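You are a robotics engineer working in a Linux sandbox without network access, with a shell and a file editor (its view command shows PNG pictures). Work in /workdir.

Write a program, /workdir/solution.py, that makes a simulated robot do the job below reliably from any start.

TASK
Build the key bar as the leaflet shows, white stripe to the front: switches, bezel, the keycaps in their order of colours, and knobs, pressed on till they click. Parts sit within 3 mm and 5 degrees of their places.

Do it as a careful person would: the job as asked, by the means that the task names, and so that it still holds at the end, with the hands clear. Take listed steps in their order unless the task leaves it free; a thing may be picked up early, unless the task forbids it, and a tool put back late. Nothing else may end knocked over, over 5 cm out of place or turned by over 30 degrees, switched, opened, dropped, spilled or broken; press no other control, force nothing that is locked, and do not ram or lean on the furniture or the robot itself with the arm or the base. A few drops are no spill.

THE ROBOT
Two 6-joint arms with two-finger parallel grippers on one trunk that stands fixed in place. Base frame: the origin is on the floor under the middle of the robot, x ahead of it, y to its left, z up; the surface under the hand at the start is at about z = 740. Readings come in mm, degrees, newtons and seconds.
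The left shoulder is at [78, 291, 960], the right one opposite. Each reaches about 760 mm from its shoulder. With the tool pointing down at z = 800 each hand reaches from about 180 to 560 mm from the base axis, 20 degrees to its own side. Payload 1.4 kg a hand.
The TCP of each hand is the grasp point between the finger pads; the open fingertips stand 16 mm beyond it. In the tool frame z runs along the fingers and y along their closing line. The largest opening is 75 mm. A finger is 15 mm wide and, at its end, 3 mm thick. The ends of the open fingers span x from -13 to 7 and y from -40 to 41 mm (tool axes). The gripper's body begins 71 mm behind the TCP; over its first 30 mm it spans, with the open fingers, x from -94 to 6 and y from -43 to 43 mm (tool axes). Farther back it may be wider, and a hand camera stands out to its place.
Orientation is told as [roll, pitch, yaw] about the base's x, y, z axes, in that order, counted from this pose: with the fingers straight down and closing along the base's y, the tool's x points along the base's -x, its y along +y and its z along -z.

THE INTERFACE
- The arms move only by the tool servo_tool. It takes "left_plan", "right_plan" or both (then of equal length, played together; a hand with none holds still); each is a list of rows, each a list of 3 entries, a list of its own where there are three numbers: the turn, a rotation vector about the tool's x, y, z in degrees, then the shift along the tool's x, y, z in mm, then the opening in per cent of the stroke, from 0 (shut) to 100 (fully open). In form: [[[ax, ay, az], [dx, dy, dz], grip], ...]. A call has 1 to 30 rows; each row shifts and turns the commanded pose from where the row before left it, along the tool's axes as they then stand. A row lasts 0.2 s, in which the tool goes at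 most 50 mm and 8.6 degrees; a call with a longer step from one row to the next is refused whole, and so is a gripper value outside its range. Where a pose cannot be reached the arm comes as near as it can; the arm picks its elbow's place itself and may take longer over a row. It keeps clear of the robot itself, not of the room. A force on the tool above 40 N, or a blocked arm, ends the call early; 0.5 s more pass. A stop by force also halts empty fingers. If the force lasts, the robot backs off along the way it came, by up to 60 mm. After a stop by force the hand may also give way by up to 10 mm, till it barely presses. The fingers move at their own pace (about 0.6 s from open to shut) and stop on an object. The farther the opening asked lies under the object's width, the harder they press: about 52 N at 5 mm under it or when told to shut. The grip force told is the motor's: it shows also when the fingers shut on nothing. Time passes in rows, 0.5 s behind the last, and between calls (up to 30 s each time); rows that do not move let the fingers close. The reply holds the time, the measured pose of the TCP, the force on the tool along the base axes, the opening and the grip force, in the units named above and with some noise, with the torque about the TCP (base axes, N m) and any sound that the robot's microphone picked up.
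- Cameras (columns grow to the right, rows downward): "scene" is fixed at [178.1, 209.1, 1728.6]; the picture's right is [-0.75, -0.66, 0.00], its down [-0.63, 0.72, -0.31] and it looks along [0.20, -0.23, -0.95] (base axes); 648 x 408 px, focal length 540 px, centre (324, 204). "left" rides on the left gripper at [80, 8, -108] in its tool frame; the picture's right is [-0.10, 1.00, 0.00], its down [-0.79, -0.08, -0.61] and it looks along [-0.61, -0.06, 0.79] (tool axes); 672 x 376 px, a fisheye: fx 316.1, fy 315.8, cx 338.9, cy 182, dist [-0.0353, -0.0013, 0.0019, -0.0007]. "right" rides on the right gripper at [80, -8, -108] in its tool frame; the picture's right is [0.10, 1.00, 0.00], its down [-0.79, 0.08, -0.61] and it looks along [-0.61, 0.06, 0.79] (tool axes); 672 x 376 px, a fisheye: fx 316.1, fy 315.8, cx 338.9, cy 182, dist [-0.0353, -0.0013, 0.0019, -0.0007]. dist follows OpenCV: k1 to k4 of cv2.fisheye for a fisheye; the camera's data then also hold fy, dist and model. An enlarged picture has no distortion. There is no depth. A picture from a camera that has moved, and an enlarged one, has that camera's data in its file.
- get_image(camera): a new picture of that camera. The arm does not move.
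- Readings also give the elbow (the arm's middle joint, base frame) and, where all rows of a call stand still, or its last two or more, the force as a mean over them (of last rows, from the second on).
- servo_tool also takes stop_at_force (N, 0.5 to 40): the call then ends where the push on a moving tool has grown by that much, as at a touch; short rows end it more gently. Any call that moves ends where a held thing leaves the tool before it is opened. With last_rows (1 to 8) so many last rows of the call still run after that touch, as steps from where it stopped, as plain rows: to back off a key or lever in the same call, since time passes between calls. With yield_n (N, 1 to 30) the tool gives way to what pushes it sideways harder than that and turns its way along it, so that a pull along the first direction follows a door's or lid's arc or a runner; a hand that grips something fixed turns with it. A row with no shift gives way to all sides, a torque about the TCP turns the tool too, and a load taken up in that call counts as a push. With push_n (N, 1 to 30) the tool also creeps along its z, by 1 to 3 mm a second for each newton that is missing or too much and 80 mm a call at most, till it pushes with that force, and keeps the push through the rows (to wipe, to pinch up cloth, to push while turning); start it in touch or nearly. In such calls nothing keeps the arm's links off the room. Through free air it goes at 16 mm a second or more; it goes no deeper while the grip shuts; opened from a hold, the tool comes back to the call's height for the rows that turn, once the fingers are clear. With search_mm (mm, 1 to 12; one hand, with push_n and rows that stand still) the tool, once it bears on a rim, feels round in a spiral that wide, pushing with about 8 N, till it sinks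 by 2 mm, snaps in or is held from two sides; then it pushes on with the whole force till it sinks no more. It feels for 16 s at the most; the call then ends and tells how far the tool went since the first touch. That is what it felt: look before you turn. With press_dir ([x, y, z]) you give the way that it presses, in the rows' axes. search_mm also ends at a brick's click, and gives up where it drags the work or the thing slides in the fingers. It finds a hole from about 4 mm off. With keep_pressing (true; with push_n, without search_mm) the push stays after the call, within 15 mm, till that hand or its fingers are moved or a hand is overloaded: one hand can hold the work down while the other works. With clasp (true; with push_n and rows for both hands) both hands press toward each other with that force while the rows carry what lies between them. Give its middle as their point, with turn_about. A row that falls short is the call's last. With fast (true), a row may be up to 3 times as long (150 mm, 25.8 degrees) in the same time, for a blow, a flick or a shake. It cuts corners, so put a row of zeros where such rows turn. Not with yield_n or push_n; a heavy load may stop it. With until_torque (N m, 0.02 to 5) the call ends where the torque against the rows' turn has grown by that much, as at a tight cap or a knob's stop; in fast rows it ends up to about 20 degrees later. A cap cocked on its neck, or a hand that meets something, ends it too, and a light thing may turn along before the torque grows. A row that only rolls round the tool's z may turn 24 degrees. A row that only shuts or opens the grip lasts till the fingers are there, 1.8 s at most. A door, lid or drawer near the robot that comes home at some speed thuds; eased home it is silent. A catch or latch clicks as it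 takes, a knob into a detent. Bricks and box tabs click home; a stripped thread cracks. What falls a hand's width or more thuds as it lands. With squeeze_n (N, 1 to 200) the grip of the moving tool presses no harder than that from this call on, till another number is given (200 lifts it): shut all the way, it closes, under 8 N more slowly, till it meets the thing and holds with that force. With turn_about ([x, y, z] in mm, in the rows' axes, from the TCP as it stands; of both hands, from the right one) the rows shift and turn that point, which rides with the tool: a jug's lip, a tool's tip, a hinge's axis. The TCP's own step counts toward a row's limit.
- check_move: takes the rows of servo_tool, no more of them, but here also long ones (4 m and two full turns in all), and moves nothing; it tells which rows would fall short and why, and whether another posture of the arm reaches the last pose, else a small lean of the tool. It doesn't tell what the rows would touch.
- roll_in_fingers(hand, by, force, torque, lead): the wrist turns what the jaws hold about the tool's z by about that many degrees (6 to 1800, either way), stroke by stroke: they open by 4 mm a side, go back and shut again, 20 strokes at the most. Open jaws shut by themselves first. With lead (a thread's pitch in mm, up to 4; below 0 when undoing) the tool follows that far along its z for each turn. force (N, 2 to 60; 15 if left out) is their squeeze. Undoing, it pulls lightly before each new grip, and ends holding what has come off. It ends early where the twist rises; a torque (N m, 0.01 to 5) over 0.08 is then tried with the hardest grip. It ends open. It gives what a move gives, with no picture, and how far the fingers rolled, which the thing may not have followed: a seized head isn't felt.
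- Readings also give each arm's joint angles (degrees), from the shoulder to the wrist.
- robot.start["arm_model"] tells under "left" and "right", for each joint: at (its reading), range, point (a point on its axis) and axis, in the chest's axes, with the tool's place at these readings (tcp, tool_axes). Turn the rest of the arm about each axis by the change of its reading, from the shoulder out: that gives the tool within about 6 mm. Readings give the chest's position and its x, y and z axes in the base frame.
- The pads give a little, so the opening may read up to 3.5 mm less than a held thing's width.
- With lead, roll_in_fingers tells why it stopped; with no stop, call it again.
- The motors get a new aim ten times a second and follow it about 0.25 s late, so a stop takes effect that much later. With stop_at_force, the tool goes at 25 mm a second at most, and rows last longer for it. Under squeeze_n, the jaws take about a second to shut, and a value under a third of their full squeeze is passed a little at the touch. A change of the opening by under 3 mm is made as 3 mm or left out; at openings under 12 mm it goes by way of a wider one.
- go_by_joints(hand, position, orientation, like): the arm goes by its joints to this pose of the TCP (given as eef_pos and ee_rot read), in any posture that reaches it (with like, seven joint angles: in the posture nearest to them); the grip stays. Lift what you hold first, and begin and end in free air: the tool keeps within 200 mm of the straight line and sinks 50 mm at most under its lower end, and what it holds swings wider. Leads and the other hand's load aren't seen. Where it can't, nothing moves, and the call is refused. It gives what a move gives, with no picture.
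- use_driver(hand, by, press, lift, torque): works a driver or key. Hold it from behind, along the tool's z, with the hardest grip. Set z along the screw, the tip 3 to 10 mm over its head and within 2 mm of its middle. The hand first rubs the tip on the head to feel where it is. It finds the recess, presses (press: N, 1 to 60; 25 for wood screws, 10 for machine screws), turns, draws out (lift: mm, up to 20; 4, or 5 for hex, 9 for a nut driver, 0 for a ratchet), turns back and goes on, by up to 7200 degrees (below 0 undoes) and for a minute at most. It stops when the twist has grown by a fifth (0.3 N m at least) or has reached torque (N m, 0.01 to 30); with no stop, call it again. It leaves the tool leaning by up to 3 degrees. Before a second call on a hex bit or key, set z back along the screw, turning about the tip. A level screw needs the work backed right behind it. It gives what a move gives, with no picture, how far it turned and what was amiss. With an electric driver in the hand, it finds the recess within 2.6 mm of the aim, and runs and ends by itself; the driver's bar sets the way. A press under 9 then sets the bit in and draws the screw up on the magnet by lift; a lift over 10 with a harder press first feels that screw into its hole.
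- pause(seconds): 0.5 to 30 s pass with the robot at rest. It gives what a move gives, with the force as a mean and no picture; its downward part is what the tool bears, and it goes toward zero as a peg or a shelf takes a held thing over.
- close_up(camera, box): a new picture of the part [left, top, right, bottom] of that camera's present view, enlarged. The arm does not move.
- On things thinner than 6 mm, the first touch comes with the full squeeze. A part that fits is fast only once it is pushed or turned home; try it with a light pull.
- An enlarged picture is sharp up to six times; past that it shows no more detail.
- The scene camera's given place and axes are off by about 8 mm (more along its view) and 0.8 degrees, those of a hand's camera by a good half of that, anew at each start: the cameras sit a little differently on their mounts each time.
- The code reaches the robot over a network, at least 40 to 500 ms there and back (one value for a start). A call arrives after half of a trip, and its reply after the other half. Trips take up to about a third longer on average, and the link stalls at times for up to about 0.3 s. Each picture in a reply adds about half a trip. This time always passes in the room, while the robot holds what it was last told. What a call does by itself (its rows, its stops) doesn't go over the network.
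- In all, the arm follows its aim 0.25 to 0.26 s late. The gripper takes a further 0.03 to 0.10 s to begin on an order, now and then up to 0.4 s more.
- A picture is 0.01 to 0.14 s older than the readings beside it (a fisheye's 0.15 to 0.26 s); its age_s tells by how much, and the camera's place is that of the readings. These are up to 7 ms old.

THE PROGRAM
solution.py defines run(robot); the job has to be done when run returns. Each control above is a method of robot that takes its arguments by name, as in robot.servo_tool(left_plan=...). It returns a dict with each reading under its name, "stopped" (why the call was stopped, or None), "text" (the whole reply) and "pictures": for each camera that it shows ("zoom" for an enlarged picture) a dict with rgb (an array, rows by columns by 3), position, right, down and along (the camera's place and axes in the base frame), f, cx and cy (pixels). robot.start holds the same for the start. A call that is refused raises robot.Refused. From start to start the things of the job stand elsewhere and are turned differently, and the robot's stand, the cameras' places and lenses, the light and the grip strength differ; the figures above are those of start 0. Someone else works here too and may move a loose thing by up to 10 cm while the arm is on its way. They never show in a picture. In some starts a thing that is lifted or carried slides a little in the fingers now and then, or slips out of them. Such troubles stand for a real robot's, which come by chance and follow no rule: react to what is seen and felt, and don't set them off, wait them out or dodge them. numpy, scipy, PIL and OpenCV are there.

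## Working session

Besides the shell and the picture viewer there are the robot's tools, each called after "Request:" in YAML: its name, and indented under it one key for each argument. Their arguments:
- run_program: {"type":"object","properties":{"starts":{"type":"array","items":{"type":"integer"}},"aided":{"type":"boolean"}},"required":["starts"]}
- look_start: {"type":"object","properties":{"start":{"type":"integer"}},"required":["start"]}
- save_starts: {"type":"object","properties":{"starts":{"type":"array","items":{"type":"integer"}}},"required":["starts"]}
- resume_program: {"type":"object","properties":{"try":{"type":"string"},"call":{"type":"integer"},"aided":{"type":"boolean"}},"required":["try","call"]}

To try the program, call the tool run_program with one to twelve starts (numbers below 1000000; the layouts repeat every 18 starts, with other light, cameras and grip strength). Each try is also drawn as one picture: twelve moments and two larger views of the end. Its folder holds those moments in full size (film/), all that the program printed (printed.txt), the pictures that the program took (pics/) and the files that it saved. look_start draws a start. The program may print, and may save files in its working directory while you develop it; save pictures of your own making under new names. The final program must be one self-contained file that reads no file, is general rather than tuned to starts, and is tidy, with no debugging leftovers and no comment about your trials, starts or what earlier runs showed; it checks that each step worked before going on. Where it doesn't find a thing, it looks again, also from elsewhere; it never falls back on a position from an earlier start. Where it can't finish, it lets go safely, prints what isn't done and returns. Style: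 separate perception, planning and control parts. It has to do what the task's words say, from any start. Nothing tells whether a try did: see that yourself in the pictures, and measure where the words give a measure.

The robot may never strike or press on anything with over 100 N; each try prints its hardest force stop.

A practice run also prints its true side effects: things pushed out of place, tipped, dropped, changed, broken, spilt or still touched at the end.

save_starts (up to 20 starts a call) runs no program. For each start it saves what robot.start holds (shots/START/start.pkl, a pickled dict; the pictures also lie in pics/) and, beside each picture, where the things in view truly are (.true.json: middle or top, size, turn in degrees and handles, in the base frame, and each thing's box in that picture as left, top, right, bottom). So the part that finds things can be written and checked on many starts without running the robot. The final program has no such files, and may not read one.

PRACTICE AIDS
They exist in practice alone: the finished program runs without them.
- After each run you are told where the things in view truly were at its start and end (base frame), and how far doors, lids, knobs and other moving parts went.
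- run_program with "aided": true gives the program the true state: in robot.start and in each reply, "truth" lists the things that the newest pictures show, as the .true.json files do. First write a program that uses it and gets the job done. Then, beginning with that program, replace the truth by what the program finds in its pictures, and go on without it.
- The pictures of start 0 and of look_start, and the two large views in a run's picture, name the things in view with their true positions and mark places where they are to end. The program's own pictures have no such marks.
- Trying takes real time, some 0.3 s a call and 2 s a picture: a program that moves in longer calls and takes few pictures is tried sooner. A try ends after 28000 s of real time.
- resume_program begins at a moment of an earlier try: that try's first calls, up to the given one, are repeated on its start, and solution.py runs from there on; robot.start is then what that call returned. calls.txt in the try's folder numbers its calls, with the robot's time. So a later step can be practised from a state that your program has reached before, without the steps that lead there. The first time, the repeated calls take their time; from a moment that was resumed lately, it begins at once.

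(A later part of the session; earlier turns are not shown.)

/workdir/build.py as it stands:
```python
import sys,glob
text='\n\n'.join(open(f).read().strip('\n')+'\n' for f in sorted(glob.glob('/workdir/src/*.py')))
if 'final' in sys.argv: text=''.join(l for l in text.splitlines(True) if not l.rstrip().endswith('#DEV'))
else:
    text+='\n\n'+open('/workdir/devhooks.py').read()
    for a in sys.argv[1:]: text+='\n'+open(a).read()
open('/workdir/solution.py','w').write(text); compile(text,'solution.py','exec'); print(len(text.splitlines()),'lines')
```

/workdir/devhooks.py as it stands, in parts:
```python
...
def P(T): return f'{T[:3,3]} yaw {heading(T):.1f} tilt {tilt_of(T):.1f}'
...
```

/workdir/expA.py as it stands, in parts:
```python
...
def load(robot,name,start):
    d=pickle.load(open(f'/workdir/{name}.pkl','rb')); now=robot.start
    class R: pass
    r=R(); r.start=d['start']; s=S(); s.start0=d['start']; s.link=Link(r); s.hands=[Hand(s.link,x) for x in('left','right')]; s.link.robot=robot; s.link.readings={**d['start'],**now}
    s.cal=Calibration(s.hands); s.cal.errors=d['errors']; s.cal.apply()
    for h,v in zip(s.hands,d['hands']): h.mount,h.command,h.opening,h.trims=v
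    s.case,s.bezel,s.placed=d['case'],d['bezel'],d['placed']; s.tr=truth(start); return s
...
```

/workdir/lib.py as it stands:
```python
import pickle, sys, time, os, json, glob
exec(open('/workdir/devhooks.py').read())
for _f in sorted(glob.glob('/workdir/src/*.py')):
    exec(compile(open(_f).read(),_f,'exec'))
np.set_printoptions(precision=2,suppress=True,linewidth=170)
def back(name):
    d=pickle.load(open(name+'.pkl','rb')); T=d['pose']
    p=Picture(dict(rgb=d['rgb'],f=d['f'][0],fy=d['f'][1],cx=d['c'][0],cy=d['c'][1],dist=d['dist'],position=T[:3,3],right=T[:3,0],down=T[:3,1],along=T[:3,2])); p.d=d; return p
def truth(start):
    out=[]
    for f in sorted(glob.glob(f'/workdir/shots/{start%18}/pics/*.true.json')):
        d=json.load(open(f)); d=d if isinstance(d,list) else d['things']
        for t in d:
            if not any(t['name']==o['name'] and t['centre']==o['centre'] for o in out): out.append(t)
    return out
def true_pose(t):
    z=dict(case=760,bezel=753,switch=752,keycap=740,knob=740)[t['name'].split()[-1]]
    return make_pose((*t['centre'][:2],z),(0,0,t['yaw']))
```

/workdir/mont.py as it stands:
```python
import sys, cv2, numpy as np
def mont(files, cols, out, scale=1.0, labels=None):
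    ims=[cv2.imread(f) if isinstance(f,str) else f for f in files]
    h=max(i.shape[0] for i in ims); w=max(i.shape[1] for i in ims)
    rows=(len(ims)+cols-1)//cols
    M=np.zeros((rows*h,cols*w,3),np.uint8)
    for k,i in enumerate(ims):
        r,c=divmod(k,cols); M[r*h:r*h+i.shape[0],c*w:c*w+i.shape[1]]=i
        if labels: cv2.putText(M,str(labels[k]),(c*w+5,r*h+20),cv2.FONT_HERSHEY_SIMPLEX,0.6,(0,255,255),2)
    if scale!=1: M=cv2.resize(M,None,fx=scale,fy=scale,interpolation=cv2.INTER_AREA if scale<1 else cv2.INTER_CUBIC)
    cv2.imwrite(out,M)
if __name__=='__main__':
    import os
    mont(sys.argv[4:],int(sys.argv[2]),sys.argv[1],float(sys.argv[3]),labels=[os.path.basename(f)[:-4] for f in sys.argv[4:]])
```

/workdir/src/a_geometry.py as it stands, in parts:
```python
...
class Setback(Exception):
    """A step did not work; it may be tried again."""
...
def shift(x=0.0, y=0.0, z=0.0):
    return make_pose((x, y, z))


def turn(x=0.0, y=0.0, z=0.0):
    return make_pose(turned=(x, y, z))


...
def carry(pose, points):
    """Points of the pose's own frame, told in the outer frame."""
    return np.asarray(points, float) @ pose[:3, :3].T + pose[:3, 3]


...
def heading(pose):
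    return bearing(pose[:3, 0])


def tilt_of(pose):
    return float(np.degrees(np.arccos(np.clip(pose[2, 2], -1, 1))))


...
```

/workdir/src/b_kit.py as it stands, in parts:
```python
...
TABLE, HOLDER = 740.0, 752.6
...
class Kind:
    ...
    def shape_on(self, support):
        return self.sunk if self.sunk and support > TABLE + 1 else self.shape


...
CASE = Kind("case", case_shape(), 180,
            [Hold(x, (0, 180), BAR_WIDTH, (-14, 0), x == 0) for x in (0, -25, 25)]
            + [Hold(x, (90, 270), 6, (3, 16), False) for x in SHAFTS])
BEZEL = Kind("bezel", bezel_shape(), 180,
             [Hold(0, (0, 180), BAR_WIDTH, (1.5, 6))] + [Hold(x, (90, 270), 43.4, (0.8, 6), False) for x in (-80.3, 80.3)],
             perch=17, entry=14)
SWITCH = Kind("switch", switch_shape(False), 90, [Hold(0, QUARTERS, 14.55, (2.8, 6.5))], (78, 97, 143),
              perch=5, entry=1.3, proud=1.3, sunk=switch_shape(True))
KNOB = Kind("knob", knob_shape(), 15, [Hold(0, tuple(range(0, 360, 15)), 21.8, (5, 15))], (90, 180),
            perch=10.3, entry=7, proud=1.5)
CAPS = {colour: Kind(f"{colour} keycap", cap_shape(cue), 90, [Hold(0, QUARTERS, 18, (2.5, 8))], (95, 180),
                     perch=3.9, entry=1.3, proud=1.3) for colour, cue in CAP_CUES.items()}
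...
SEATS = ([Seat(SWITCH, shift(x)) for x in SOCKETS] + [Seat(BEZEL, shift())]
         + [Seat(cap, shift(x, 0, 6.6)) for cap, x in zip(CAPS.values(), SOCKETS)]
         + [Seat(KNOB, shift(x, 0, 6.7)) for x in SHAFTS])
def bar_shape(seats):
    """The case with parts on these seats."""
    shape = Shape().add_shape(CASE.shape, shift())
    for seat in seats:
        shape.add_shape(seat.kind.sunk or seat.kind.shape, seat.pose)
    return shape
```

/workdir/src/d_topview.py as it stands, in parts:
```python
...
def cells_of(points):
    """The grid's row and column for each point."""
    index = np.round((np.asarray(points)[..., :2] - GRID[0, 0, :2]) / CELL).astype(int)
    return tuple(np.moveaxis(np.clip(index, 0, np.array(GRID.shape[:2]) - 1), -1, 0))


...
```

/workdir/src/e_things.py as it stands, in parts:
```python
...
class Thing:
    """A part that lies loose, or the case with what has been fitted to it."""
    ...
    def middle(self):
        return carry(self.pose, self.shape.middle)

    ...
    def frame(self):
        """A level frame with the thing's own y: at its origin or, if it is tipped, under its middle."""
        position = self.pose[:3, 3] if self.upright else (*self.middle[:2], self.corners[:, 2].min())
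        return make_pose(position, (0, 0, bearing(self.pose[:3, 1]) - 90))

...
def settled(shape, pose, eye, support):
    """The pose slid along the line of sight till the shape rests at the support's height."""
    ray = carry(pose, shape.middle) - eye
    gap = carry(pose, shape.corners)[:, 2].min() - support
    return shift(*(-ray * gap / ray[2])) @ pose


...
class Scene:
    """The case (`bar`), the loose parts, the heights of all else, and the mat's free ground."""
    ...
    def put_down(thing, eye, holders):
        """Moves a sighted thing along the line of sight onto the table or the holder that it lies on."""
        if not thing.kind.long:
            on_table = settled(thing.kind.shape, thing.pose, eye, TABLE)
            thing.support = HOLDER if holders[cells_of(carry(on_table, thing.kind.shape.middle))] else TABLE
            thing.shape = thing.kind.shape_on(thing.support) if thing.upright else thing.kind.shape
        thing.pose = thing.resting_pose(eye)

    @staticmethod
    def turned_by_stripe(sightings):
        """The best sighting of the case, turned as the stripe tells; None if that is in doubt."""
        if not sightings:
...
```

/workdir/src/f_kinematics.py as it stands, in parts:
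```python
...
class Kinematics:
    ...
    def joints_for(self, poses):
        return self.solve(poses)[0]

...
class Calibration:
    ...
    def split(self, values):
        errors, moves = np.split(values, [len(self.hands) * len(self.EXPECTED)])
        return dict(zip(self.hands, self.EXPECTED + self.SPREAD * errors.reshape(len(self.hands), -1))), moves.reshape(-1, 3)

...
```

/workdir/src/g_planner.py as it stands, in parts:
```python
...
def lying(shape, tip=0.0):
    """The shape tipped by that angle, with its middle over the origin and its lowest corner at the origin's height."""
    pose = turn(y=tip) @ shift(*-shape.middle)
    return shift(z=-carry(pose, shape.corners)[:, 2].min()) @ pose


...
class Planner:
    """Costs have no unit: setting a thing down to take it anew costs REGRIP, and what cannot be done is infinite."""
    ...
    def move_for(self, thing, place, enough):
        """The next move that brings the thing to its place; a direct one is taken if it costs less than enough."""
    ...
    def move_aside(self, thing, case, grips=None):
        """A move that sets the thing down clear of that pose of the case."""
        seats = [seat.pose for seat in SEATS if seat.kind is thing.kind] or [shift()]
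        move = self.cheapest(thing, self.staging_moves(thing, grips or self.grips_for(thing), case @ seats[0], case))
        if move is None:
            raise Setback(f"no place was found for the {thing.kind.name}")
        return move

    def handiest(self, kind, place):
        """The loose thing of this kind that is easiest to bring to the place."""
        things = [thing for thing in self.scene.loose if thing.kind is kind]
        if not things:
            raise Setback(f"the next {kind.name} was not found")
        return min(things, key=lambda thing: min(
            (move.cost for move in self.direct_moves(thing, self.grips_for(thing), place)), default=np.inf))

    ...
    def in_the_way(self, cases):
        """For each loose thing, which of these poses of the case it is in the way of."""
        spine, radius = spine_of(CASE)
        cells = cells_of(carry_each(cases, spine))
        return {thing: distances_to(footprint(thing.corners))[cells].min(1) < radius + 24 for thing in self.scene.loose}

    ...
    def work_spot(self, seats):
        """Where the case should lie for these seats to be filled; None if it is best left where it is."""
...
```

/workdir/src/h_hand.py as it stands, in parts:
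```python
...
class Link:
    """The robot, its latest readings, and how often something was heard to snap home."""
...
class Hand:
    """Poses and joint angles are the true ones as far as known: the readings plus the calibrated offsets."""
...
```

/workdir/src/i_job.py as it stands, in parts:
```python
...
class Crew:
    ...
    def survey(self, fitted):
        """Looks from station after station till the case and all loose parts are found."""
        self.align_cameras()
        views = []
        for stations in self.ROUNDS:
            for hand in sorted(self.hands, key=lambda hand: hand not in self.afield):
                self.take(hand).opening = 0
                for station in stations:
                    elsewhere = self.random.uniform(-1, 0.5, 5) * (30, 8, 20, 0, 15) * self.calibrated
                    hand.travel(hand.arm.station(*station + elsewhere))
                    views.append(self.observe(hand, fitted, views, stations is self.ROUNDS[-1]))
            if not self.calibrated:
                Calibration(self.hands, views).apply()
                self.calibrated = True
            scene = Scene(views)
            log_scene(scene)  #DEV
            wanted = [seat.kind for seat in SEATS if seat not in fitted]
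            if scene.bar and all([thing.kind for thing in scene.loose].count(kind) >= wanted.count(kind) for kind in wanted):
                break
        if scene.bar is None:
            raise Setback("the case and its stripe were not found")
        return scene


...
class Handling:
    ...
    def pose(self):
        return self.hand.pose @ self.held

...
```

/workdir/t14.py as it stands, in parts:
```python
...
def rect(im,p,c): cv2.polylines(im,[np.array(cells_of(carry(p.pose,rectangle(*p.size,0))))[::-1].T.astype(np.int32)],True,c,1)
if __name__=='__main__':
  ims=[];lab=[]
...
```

```bash
cd /workdir; cat only_survey.py cmp.py t19.py; ls runs/033_start5 | head -100; ls runs | tail -8; cat shots/5/pics/000_scene.true.json | head -c 2500
```

```text
def run(robot):
    job=Job(robot); t=_time.time()
    scene=job.crew.survey([]); log('survey took',_time.time()-t)
    _pickle.dump(dict(things=[(t.kind.name,t.pose,t.support) for t in scene.things],fixtures=scene.fixtures,ground=scene.ground,cal=[(h.offsets,h.arm.footing) for h in job.crew.hands]),open('scene.pkl','wb'))
    job.crew.park()
exec(open('lib.py').read())
for d in sys.argv[1:]:
    s=pickle.load(open(d+'/scene.pkl','rb')); tr=truth(int(d.split('start')[1].strip('/'))); out=[]; used=set(); E=[]
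    for name,T,sup in s['things']:
        c=[(norm(np.array(t['centre'][:2])-T[:2,3]),i) for i,t in enumerate(tr) if name in t['name']]
        e,i=min(c,default=(999,-1)); t=tr[i]; E.append(T[:2,3]-t['centre'][:2])
        bad=e>12 or i in used or abs(tilt_of(T)-t['tilt'])>12 or (name=='case' and abs(wrapped(heading(T)-t['yaw']))>3) or abs(t['foot_top_z'][0]-sup)>7
        if bad: out.append(f'BAD {name} {P(T)} {sup} e={e:.0f}')
        used.add(i)
    E=np.array(E); E=E[np.linalg.norm(E,axis=1)<20]
    print(d,len(s['things']),'mean',E.mean(0),'sd',E.std(0),out,'MISSING',[(t['name'],t['centre']) for i,t in enumerate(tr) if i not in used and 'holder' not in t['name']])
    os.system(f"grep 'calibration\|took\|edge\|camera' {d}/log.txt | cut -c1-150")
exec(open('lib.py').read())
ims=[]
col=dict(red=(0,0,255),orange=(0,140,255),yellow=(0,220,220),green=(0,160,0),blue=(255,80,0),white=(200,200,200),black=(0,0,0),key=(120,60,120),wooden=(30,70,130))
for s in range(18):
    im=np.full((290,380,3),255,np.uint8); k=0.5
    px=lambda p:(int(190-p[1]*k),int(290-(p[0]-200)*k))
    for y in (300,-300):
        for r in (490,570): cv2.circle(im,px((60,y)),int(r*k),(220,220,220),1)
    for t in truth(s):
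        T=make_pose(t['centre'],(0,0,t['yaw'])); c=col.get(t['name'].split()[0],(0,0,0))
        if 'case' in t['name']: c=(90,90,90)
        pts=np.array([px(p) for p in carry(T,rectangle(t['size'][0],t['size'][1],0))])
        cv2.fillPoly(im,[pts],c)
        if 'case' in t['name']: cv2.line(im,tuple(pts[0]),tuple(pts[1]),(0,255,0),2)
    cv2.putText(im,str(s),(5,20),0,.7,(0,0,0),2); cv2.rectangle(im,(0,0),(379,289),(0,0,0)); ims.append(im)
ims+= [ims[0]*0+255]*2
cv2.imwrite('view/a.png',np.vstack([np.hstack(ims[i:i+4]) for i in range(0,20,4)]))
001_view.jpg
001_view.pkl
002_seen.jpg
003_seen.jpg
004_seen.jpg
005_seen.jpg
006_seen.jpg
007_seen.jpg
008_seen.jpg
009_seen.jpg
010_seen.jpg
011_view.jpg
011_view.pkl
012_seen.jpg
013_seen.jpg
014_seen.jpg
015_seen.jpg
016_seen.jpg
017_seen.jpg
018_seen.jpg
019_seen.jpg
020_seen.jpg
020_seen.pkl
021_seen.jpg
022_seen.jpg
023_view.jpg
023_view.pkl
024_seen.jpg
025_seen.jpg
026_seen.jpg
027_seen.jpg
028_view.jpg
028_view.pkl
029_seen.jpg
030_seen.jpg
031_seen.jpg
032_seen.jpg
033_seen.jpg
034_seen.jpg
034_seen.pkl
035_view.jpg
035_view.pkl
036_seen.jpg
037_seen.jpg
038_seen.jpg
039_seen.jpg
040_seen.jpg
041_view.jpg
041_view.pkl
042_seen.jpg
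043_seen.jpg
044_seen.jpg
045_seen.jpg
045_seen.pkl
046_view.jpg
046_view.pkl
047_seen.jpg
048_seen.jpg
049_seen.jpg
050_seen.jpg
051_seen.jpg
052_view.jpg
052_view.pkl
053_seen.jpg
054_seen.jpg
055_seen.jpg
056_seen.jpg
057_seen.jpg
058_seen.jpg
059_seen.jpg
060_seen.jpg
061_seen.jpg
062_view.jpg
062_view.pkl
063_seen.jpg
064_seen.jpg
065_seen.jpg
066_seen.jpg
067_seen.jpg
068_view.jpg
068_view.pkl
069_seen.jpg
070_seen.jpg
070_seen.pkl
071_seen.jpg
072_seen.jpg
073_seen.jpg
074_seen.jpg
075_seen.jpg
076_view.jpg
076_view.pkl
077_seen.jpg
078_seen.jpg
078_seen.pkl
079_view.jpg
079_view.pkl
080_seen.jpg
081_seen.jpg
082_seen.jpg
083_scene.png
027_start0
028_start0
029_start0
030_start0
031_start0
032_start5
033_start5
033_start9
{"time_s": 0.0, "things": [{"name": "key bar case", "centre": [525.0, 18.0, 758.0], "size": [204.0, 48.0, 37.0], "yaw": -107.0, "tilt": 0, "foot_top_z": [740.0, 777.0], "box": [262, 231, 352, 314]}, {"name": "wooden bezel", "centre": [660.0, 197.0, 756.0], "size": [204.0, 48.0, 6.0], "yaw": -97.0, "tilt": 0, "foot_top_z": [753.0, 759.0], "box": [142, 274, 241, 373]}, {"name": "key switch", "centre": [479.0, 253.0, 755.0], "size": [16.0, 16.0, 15.0], "yaw": -91.0, "tilt": 0, "foot_top_z": [747.0, 762.0], "box": [271, 378, 279, 389]}, {"name": "key switch", "centre": [478.0, 217.0, 755.0], "size": [16.0, 16.0, 15.0], "yaw": -91.0, "tilt": 0, "foot_top_z": [747.0, 762.0], "box": [281, 359, 294, 372]}, {"name": "key switch", "centre": [477.0, 181.0, 755.0], "size": [16.0, 16.0, 15.0], "yaw": -91.0, "tilt": 0, "foot_top_z": [747.0, 762.0], "box": [291, 341, 303, 353]}, {"name": "key switch", "centre": [517.0, 253.0, 755.0], "size": [16.0, 16.0, 15.0], "yaw": -91.0, "tilt": 0, "foot_top_z": [747.0, 762.0], "box": [249, 369, 262, 382]}, {"name": "key switch",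 "centre": [516.0, 217.0, 755.0], "size": [16.0, 16.0, 15.0], "yaw": -91.0, "tilt": 0, "foot_top_z": [747.0, 762.0], "box": [260, 351, 273, 363]}, {"name": "key switch", "centre": [512.0, 150.0, 748.0], "size": [16.0, 16.0, 15.0], "yaw": 67.0, "tilt": 78, "foot_top_z": [739.0, 757.0], "box": [280, 323, 291, 335]}, {"name": "red keycap", "centre": [374.0, -76.0, 746.0], "size": [18.0, 18.0, 13.0], "yaw": -100.0, "tilt": 0, "foot_top_z": [740.0, 753.0], "box": [395, 254, 407, 266]}, {"name": "orange keycap", "centre": [588.0, -198.0, 746.0], "size": [18.0, 18.0, 13.0], "yaw": -96.0, "tilt": 0, "foot_top_z": [740.0, 753.0], "box": [316, 188, 327, 199]}, {"name": "yellow keycap", "centre": [389.0, -27.0, 746.0], "size": [18.0, 18.0, 13.0], "yaw": -65.0, "tilt": 0, "foot_top_z": [740.0, 753.0], "box": [380, 270, 391, 281]}, {"name": "green keycap", "centre": [396.0, -136.0, 746.0], "size": [18.0, 18.0, 13.0], "yaw": -65.0, "tilt": 0, "foot_top_z": [740.0, 753.0], "box": [393, 230, 403, 241]}, {"name": "blue keycap", "centre": [494.0, -128.0, 746.0], "size": [18.0, 18.0, 13.0], "yaw": -116.0, "tilt": 0, "foot_top_z": [740.0, 753.0], "box": [345, 220, 357, 232]}, {"name": "white keycap", "centre": [530.0, -223.0, 746.0], "size": [18.0, 18.0, 13.0], "yaw": -134.0, "tilt": 0, "foot_top_z": [740.0, 753.0], "box": [345, 187, 356, 198]}, {"name": "black volume knob", "centre": [637.0, -67.0, 748.0], "size": [22.0, 22.0, 
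```

```bash
cd /workdir; python3 t19.py; python3 mont.py view/b.png 2 1 runs/033_start5/083_scene.png runs/033_start9/*scene.png; python3 - <<'E'
exec(open('/workdir/lib.py').read())
for t in truth(5): print(t['name'],t['centre'],t['size'],t['yaw'],t['foot_top_z'])
E
```

```text
key bar case [525.0, 18.0, 758.0] [204.0, 48.0, 37.0] -107.0 [740.0, 777.0]
wooden bezel [660.0, 197.0, 756.0] [204.0, 48.0, 6.0] -97.0 [753.0, 759.0]
key switch [479.0, 253.0, 755.0] [16.0, 16.0, 15.0] -91.0 [747.0, 762.0]
key switch [478.0, 217.0, 755.0] [16.0, 16.0, 15.0] -91.0 [747.0, 762.0]
key switch [477.0, 181.0, 755.0] [16.0, 16.0, 15.0] -91.0 [747.0, 762.0]
key switch [517.0, 253.0, 755.0] [16.0, 16.0, 15.0] -91.0 [747.0, 762.0]
key switch [516.0, 217.0, 755.0] [16.0, 16.0, 15.0] -91.0 [747.0, 762.0]
key switch [512.0, 150.0, 748.0] [16.0, 16.0, 15.0] 67.0 [739.0, 757.0]
red keycap [374.0, -76.0, 746.0] [18.0, 18.0, 13.0] -100.0 [740.0, 753.0]
orange keycap [588.0, -198.0, 746.0] [18.0, 18.0, 13.0] -96.0 [740.0, 753.0]
yellow keycap [389.0, -27.0, 746.0] [18.0, 18.0, 13.0] -65.0 [740.0, 753.0]
green keycap [396.0, -136.0, 746.0] [18.0, 18.0, 13.0] -65.0 [740.0, 753.0]
blue keycap [494.0, -128.0, 746.0] [18.0, 18.0, 13.0] -116.0 [740.0, 753.0]
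white keycap [530.0, -223.0, 746.0] [18.0, 18.0, 13.0] -134.0 [740.0, 753.0]
black volume knob [637.0, -67.0, 748.0] [22.0, 22.0, 17.0] -94.0 [740.0, 757.0]
black volume knob [576.0, -246.0, 748.0] [22.0, 22.0, 17.0] -66.0 [740.0, 757.0]
```

View /workdir/view/a.png

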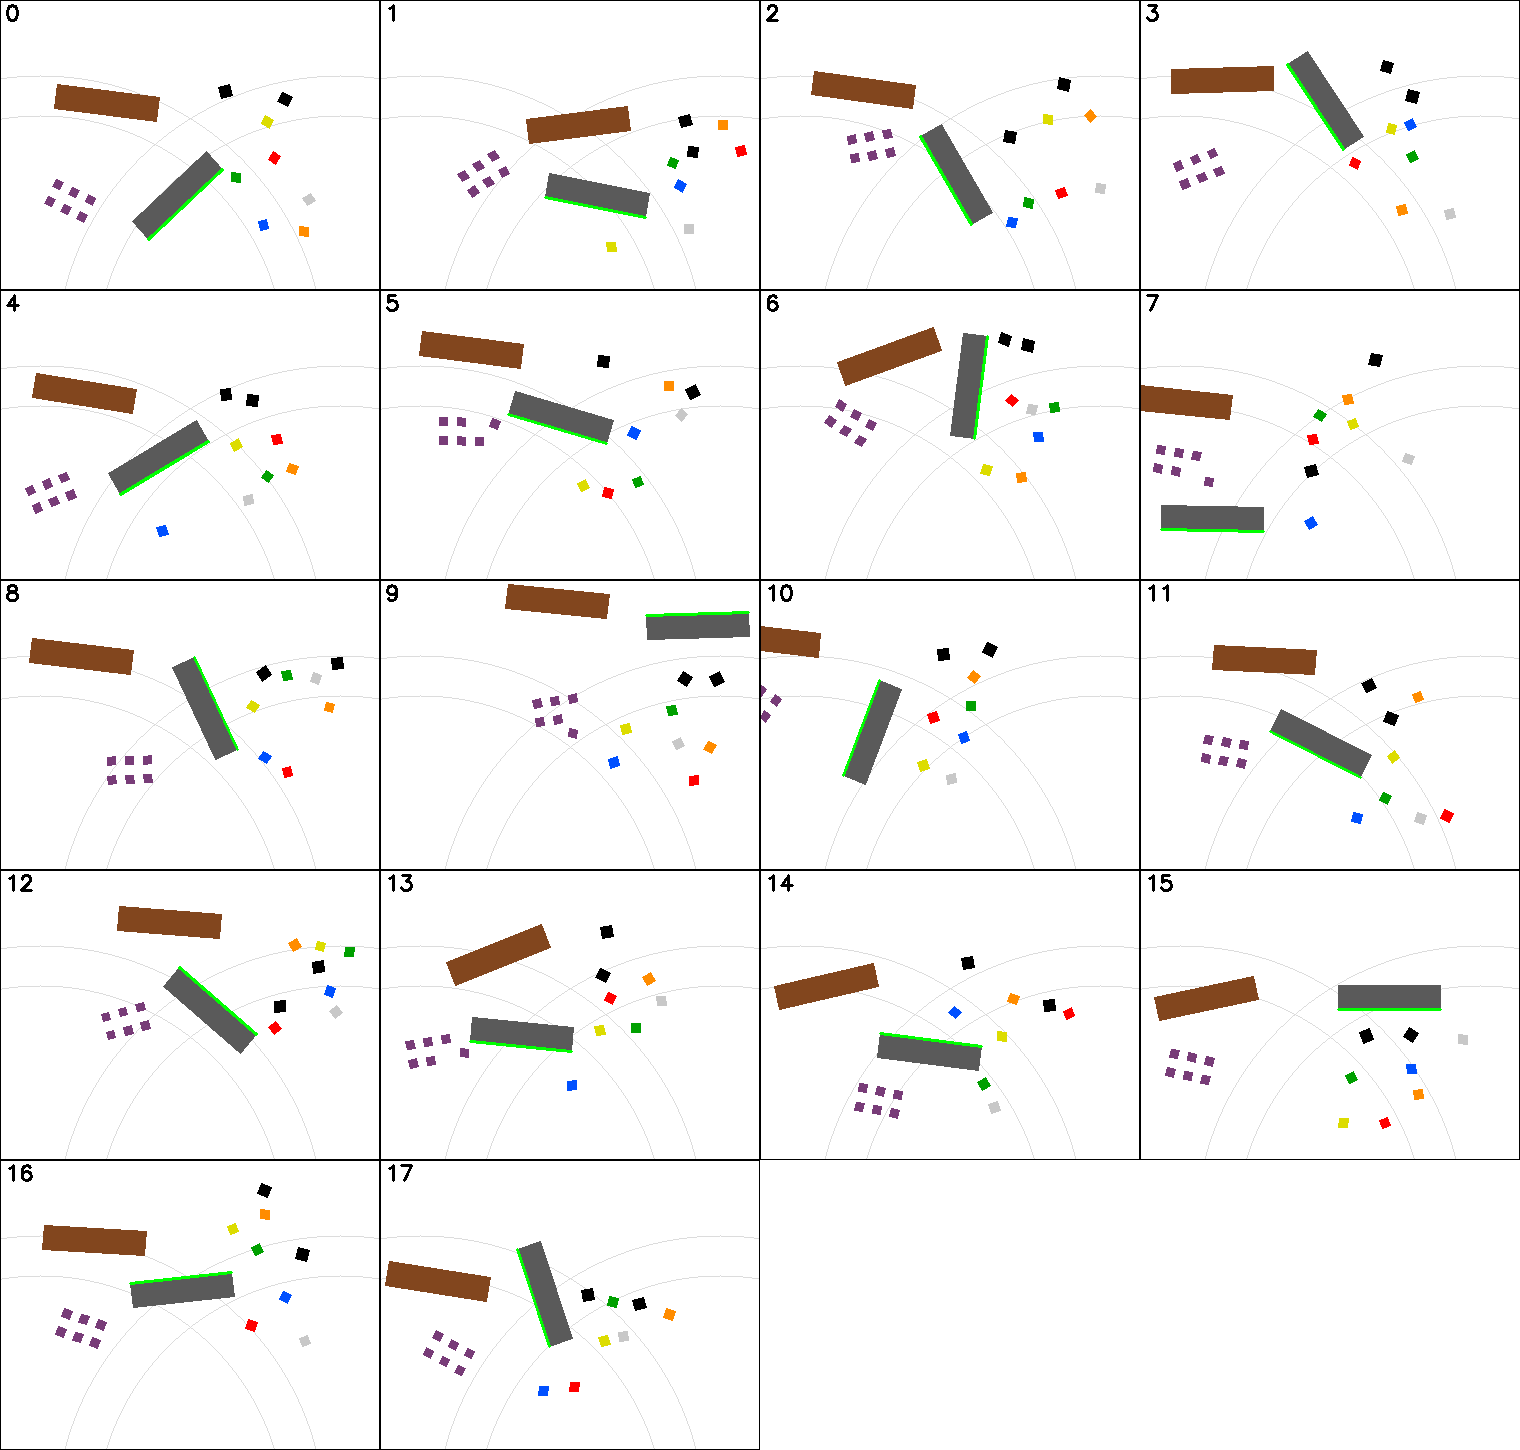

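View /workdir/view/b.png

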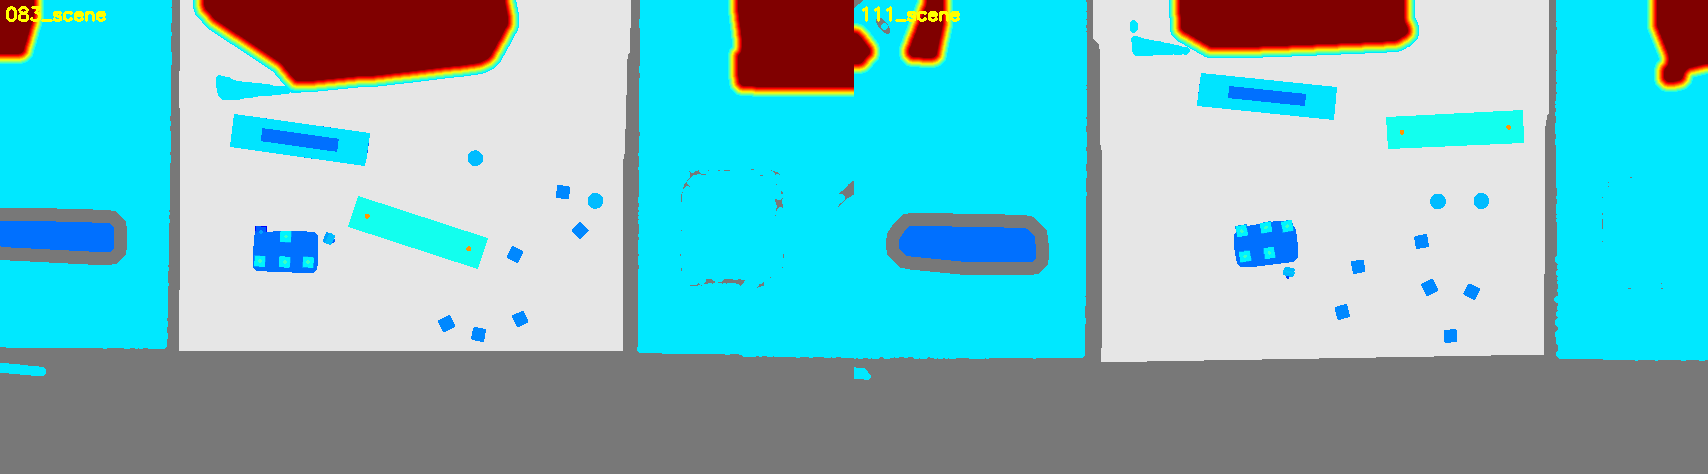

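```bash
cd /workdir; python3 - <<'E'
import re
p='src/e_things.py'; s=open(p).read()
old='''            on_table = settled(thing.kind.shape, thing.pose, eye, TABLE)
            thing.support = HOLDER if holders[cells_of(carry(on_table, thing.kind.shape.middle))] else TABLE
            thing.shape = thing.kind.shape_on(thing.support) if thing.upright else thing.kind.shape
'''
new='''            shape = thing.kind.shape
            inside = [holders[cells_of(carry(settled(shape, thing.pose, eye, height), shape.middle))]
                      for height in (TABLE, HOLDER)]
            thing.support = HOLDER if (any if thing.upright else all)(inside) else TABLE
            thing.shape = thing.kind.shape_on(thing.support) if thing.upright else shape
'''
assert old in s; open(p,'w').write(s.replace(old,new))
E
cat >> devhooks.py <<'E'
def save_scene(scene,hands):
    _N[0]+=1
    _pickle.dump(dict(things=[(t.kind.name,t.pose,t.support) for t in scene.things],fixtures=scene.fixtures.astype(np.float16),ground=scene.ground,cal=[(h.offsets,h.arm.footing) for h in hands]),open(f'{_N[0]:03d}_scene.pkl','wb'))
E
cat > plan_test.py <<'E'
exec(open('/workdir/lib.py').read())
LOG_TO_STDOUT=True; SHOTS=False
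KINDS={k.name:k for k in [CASE,BEZEL,SWITCH,KNOB,*CAPS.values()]}
class FakeRobot: pass
def load_scene(path):
    d=pickle.load(open(path,'rb')); n=int(path.split('start')[1].split('/')[0])%18
    r=FakeRobot(); r.start=pickle.load(open(f'/workdir/shots/{n}/start.pkl','rb'))
    hands=[Hand(Link(r),s) for s in ('left','right')]
    for h,(o,f) in zip(hands,d['cal']): h.offsets,h.arm.footing=o,f
    sc=Scene.__new__(Scene); sc.fixtures=d['fixtures'].astype(np.float32); sc.ground=d['ground']; sc.loose=[]
    for name,T,sup in d['things']:
        k=KINDS[name]
        if k is SWITCH and tilt_of(T)<20 and sup==740: sup=HOLDER; T=T.copy(); T[2,3]=HOLDER-0.3; T[:2,3]-=(8,0)
        t=Thing(k,k.shape_on(sup) if tilt_of(T)<25 else k.shape,T,sup)
        if k is CASE: sc.bar=t
        else: sc.loose.append(t)
    return hands,sc
def say(thing,m):
    g=m.grip
    print(f'  {thing.kind.name:14s}',P(thing.pose),g.hand.side,'x',g.hold.x,'tilt',g.tilt,'roll',g.hand.arm.joints_for(thing.frame@g.pose)[5].round(),'cost',round(m.cost,1),'LAST' if m.last else 'stage',P(m.goal))
def put(thing,goal):
    thing.shape=thing.shape if thing.kind is CASE else thing.kind.shape
    thing.pose,thing.support=goal,TABLE
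    if tilt_of(goal)<30: thing.pose=shift(*thing.middle[:2],TABLE)@turn(z=heading(thing.frame))@lying(thing.shape)
def fetch(pl,thing,place):
    for enough in (Planner.REGRIP,20,20,np.inf):
        m=pl.move_for(thing,place,enough); say(thing,m)
        if m.last: return m
        put(thing,m.goal)
    raise Setback('never')
def dry(path):
    hands,sc=load_scene(path); pl=Planner(hands,sc); t0=time.time()
    spot=pl.work_spot(SEATS); print(' t',round(time.time()-t0,1))
    if spot is not None:
        for thing,b in pl.in_the_way(spot[None]).items():
            if b[0]: m=pl.move_aside(thing,spot); say(thing,m); put(thing,m.goal)
        put(sc.bar,fetch(pl,sc.bar,spot).goal)
    for i,seat in enumerate(SEATS):
        place=sc.bar.pose@seat.pose
        thing=pl.handiest(seat.kind,place); fetch(pl,thing,place); sc.loose.remove(thing); sc.bar.shape=bar_shape(SEATS[:i+1])
    print(' t',round(time.time()-t0,1))
if __name__=='__main__':
    for p in sys.argv[1:]:
        print(p)
        try: dry(p)
        except Setback as e: print('SETBACK',e)
E
python3 plan_test.py runs/033_start5/scene.pkl runs/033_start9/scene.pkl
```

```text
runs/033_start5/scene.pkl
work spot [390.  70. 760.] yaw -90.0 tilt 0.0 25.3 stay inf
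 t 3.7
  yellow keycap  [394.88 -29.45 740.  ] yaw -155.8 tilt 0.0 left x 0 tilt 0 roll 64.0 cost 3.5 stage [468.  42. 740.] yaw 60.0 tilt 0.0
  case           [531.59  13.11 760.  ] yaw -107.8 tilt 0.0 right x 0 tilt 30 roll -37.0 cost 4.9 stage [402. 152. 760.] yaw -90.0 tilt 0.0
  case           [402. 152. 760.] yaw -90.0 tilt 0.0 left x 0 tilt 0 roll -61.0 cost 0.0 LAST [390.  70. 760.] yaw -90.0 tilt 0.0
  switch         [486.92 178.19 752.3 ] yaw 88.3 tilt 0.0 left x 0 tilt 0 roll -70.0 cost 0.0 LAST [390.   117.62 760.  ] yaw 90.0 tilt 0.0
  switch         [488.66 250.52 752.3 ] yaw 87.9 tilt 0.0 left x 0 tilt 0 roll 89.0 cost 0.0 LAST [390.    98.58 760.  ] yaw -90.0 tilt 0.0
  switch         [524.54 248.88 752.3 ] yaw -92.1 tilt 0.0 left x 0 tilt 0 roll -80.0 cost 0.0 LAST [390.    79.53 760.  ] yaw -90.0 tilt 0.0
  switch         [487.25 213.22 752.3 ] yaw -92.1 tilt 0.0 left x 0 tilt 0 roll -75.0 cost 0.0 LAST [390.    60.48 760.  ] yaw -90.0 tilt 0.0
  switch         [525.29 211.76 752.3 ] yaw -92.1 tilt 0.0 left x 0 tilt 0 roll -76.0 cost 0.0 LAST [390.    41.42 760.  ] yaw -90.0 tilt 0.0
  switch         [522.94 147.99 747.68] yaw -112.0 tilt 81.1 left x 0 tilt 30 roll 90.0 cost 7.2 stage [423.85 240.54 745.81] yaw -75.0 tilt 12.0
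  switch         [424.  240.  744.6] yaw -75.0 tilt 0.0 left x 0 tilt 0 roll -59.0 cost 0.0 LAST [390.    22.38 760.  ] yaw -90.0 tilt 0.0
  bezel          [670.06 190.5  752.6 ] yaw 81.9 tilt 0.0 left x 80.3 tilt 40 roll -5.0 cost 6.4 stage [468. 306. 740.] yaw 15.0 tilt 0.0
  bezel          [468. 306. 740.] yaw 15.0 tilt 0.0 left x 0 tilt 0 roll 13.0 cost 0.0 LAST [390.  70. 760.] yaw -90.0 tilt 0.0
  red keycap     [378.47 -78.03 740.  ] yaw 79.4 tilt 0.0 left x 0 tilt 10 roll -49.0 cost 1.2 LAST [390.   117.62 766.6 ] yaw 90.0 tilt 0.0
  orange keycap  [ 591.71 -203.99  740.  ] yaw -96.3 tilt 0.0 right x 0 tilt 20 roll 16.0 cost 4.1 LAST [390.    98.58 766.6 ] yaw 0.0 tilt 0.0
  yellow keycap  [468.  42. 740.] yaw 60.0 tilt 0.0 left x 0 tilt 0 roll 87.0 cost 0.0 LAST [390.    79.53 766.6 ] yaw -90.0 tilt 0.0
  green keycap   [ 401.9  -140.16  740.  ] yaw 114.1 tilt 0.0 right x 0 tilt 10 roll -86.0 cost 1.2 LAST [390.    60.48 766.6 ] yaw 90.0 tilt 0.0
  blue keycap    [ 498.55 -132.31  740.  ] yaw 63.2 tilt 0.0 right x 0 tilt 0 roll 44.0 cost 0.7 LAST [390.    41.42 766.6 ] yaw 180.0 tilt 0.0
  white keycap   [ 534.64 -229.95  740.  ] yaw -134.2 tilt 0.0 right x 0 tilt 0 roll 49.0 cost 0.4 LAST [390.    22.38 766.6 ] yaw 0.0 tilt 0.0
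  knob           [ 579.07 -253.08  740.  ] yaw 172.3 tilt 0.0 right x 0 tilt 0 roll 98.0 cost 4.6 stage [380. -90. 740.] yaw 30.0 tilt 0.0
  knob           [380. -90. 740.] yaw 30.0 tilt 0.0 left x 0 tilt 0 roll -94.0 cost 0.1 LAST [390.  150.  766.7] yaw 90.0 tilt 0.0
  knob           [642.87 -72.78 740.  ] yaw 24.8 tilt 0.0 right x 0 tilt 40 roll -3.0 cost 5.0 stage [512. -90. 740.] yaw 30.0 tilt 0.0
  knob           [512. -90. 740.] yaw 30.0 tilt 0.0 right x 0 tilt 0 roll -90.0 cost 0.0 LAST [390.  -10.  766.7] yaw 0.0 tilt 0.0
 t 11.7
runs/033_start9/scene.pkl
work spot [ 390. -110.  760.] yaw -90.0 tilt 0.0 27.0 stay inf
 t 3.8
  blue keycap    [412.11 -92.11 740.  ] yaw 105.3 tilt 0.0 right x 0 tilt 0 roll -68.0 cost 3.5 stage [468. -68. 740.] yaw 120.0 tilt 0.0
  case           [ 685.57 -261.7   760.  ] yaw 92.7 tilt 0.0 right x -80.0 tilt 40 roll -5.0 cost 7.6 stage [402. -68. 760.] yaw 105.0 tilt 0.0
  case           [402. -68. 760.] yaw 105.0 tilt 0.0 right x 0 tilt 0 roll 104.0 cost 0.8 LAST [ 390. -110.  760.] yaw -90.0 tilt 0.0
  switch         [495.62  53.49 752.3 ] yaw 97.7 tilt 0.0 left x 0 tilt 10 roll -50.0 cost 1.3 LAST [390.   -62.38 760.  ] yaw 90.0 tilt 0.0
  switch         [500.81  17.18 752.3 ] yaw -172.4 tilt 0.0 right x 0 tilt 0 roll 114.0 cost 1.9 LAST [390.   -81.42 760.  ] yaw 0.0 tilt 0.0
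  switch         [534.03  58.78 752.3 ] yaw -82.2 tilt 0.0 left x 0 tilt 20 roll 35.0 cost 4.1 LAST [ 390.   -100.47  760.  ] yaw 180.0 tilt 0.0
  switch         [540.81  -9.74 752.3 ] yaw 98.1 tilt 0.0 left x 0 tilt 40 roll -47.0 cost 5.2 stage [380.   64.  744.6] yaw 135.0 tilt 0.0
  switch         [380.   64.  744.6] yaw 135.0 tilt 0.0 right x 0 tilt 0 roll 89.0 cost 0.0 LAST [ 390.   -119.53  760.  ] yaw -90.0 tilt 0.0
  switch         [538.93  22.48 752.3 ] yaw -82.3 tilt 0.0 left x 0 tilt 30 roll 38.0 cost 4.7 stage [380.   64.  744.6] yaw -135.0 tilt 0.0
  switch         [380.   64.  744.6] yaw -135.0 tilt 0.0 right x 0 tilt 0 roll 89.0 cost 0.0 LAST [ 390.   -138.57  760.  ] yaw 0.0 tilt 0.0
  switch         [473.39 -12.13 748.25] yaw -49.2 tilt 93.8 left x 0 tilt 30 roll 26.0 cost 8.1 stage [379.22  63.22 746.76] yaw 45.0 tilt 24.0
  switch         [380.   64.  744.6] yaw 45.0 tilt 0.0 right x 0 tilt 0 roll 89.0 cost 0.0 LAST [ 390.   -157.62  760.  ] yaw 180.0 tilt 0.0
SETBACK no way was found to move the bezel
```

```bash
cd /workdir; sed -i 's/            log_scene(scene)  #DEV/            log_scene(scene); save_scene(scene, self.hands)  #DEV/' src/i_job.py; python3 build.py
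```

```text
2005 lines
```

Request:
run_program:
  starts: [1]

```text
start 1: the program ran to its end; ended at 1251 s after 1010 calls; force stops 0; side effects: none; picture: runs/034_start1/film.png
truly, at the start (base frame, mm): key bar case middle [389.0, -55.0, 758.0], turned -101.0 degrees; wooden bezel middle [530.0, -17.0, 756.0], turned -83.0 degrees; key switch middle [397.0, 193.0, 755.0], turned -57.0 degrees; key switch middle [416.0, 163.0, 755.0], turned -57.0 degrees; key switch middle [436.0, 132.0, 755.0], turned -57.0 degrees; key switch middle [428.0, 213.0, 755.0], turned -57.0 degrees; key switch middle [448.0, 183.0, 755.0], turned -57.0 degrees; key switch middle [468.0, 153.0, 755.0], turned -57.0 degrees; red keycap middle [478.0, -342.0, 746.0], turned -171.0 degrees; orange keycap middle [530.0, -306.0, 746.0], turned -92.0 degrees; yellow keycap middle [286.0, -83.0, 746.0], turned -88.0 degrees; green keycap middle [454.0, -206.0, 746.0], turned -112.0 degrees; blue keycap middle [408.0, -221.0, 746.0], turned -119.0 degrees; white keycap middle [322.0, -238.0, 746.0], turned -87.0 degrees; black volume knob middle [476.0, -246.0, 748.0], turned -95.0 degrees; black volume knob middle [538.0, -231.0, 748.0], turned -74.0 degrees
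truly, at the end (base frame, mm): key bar case middle [355.0, -9.0, 758.0], turned -90.0 degrees; wooden bezel middle [355.0, -9.0, 763.0], turned -90.0 degrees; key switch middle [355.0, -18.0, 763.0], turned -90.0 degrees; key switch middle [355.0, 20.0, 763.0], turned 179.0 degrees; key switch middle [355.0, -38.0, 763.0], turned -91.0 degrees; key switch middle [355.0, -57.0, 763.0], turned 179.0 degrees; key switch middle [355.0, 1.0, 763.0], turned -91.0 degrees; key switch middle [356.0, 39.0, 763.0], turned -91.0 degrees; red keycap middle [478.0, -342.0, 746.0], turned -171.0 degrees; orange keycap middle [530.0, -306.0, 746.0], turned -92.0 degrees; yellow keycap middle [286.0, -83.0, 746.0], turned -88.0 degrees; green keycap middle [454.0, -206.0, 746.0], turned -112.0 degrees; blue keycap middle [408.0, -221.0, 746.0], turned -119.0 degrees; white keycap middle [322.0, -238.0, 746.0], turned -87.0 degrees; black volume knob middle [476.0, -246.0, 748.0], turned -95.0 degrees; black volume knob middle [538.0, -231.0, 748.0], turned -74.0 degrees
Setback: the case did not come down on the table.
Setback: the case did not come down on the table.
Setback: no way was found to move the case.
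Setback: the case did not come down on the table.
Setback: the case is not where it was.
Setback: the case and its stripe were not found.
Setback: the case and its stripe were not found.
Setback: the case and its stripe were not found.
Setback: the case and its stripe were not found.
Setback: the case and its stripe were not found.
Setback: the case and its stripe were not found.
Not done: bezel, red keycap, orange keycap, yellow keycap, green keycap, blue keycap, white keycap, knob, knob
```

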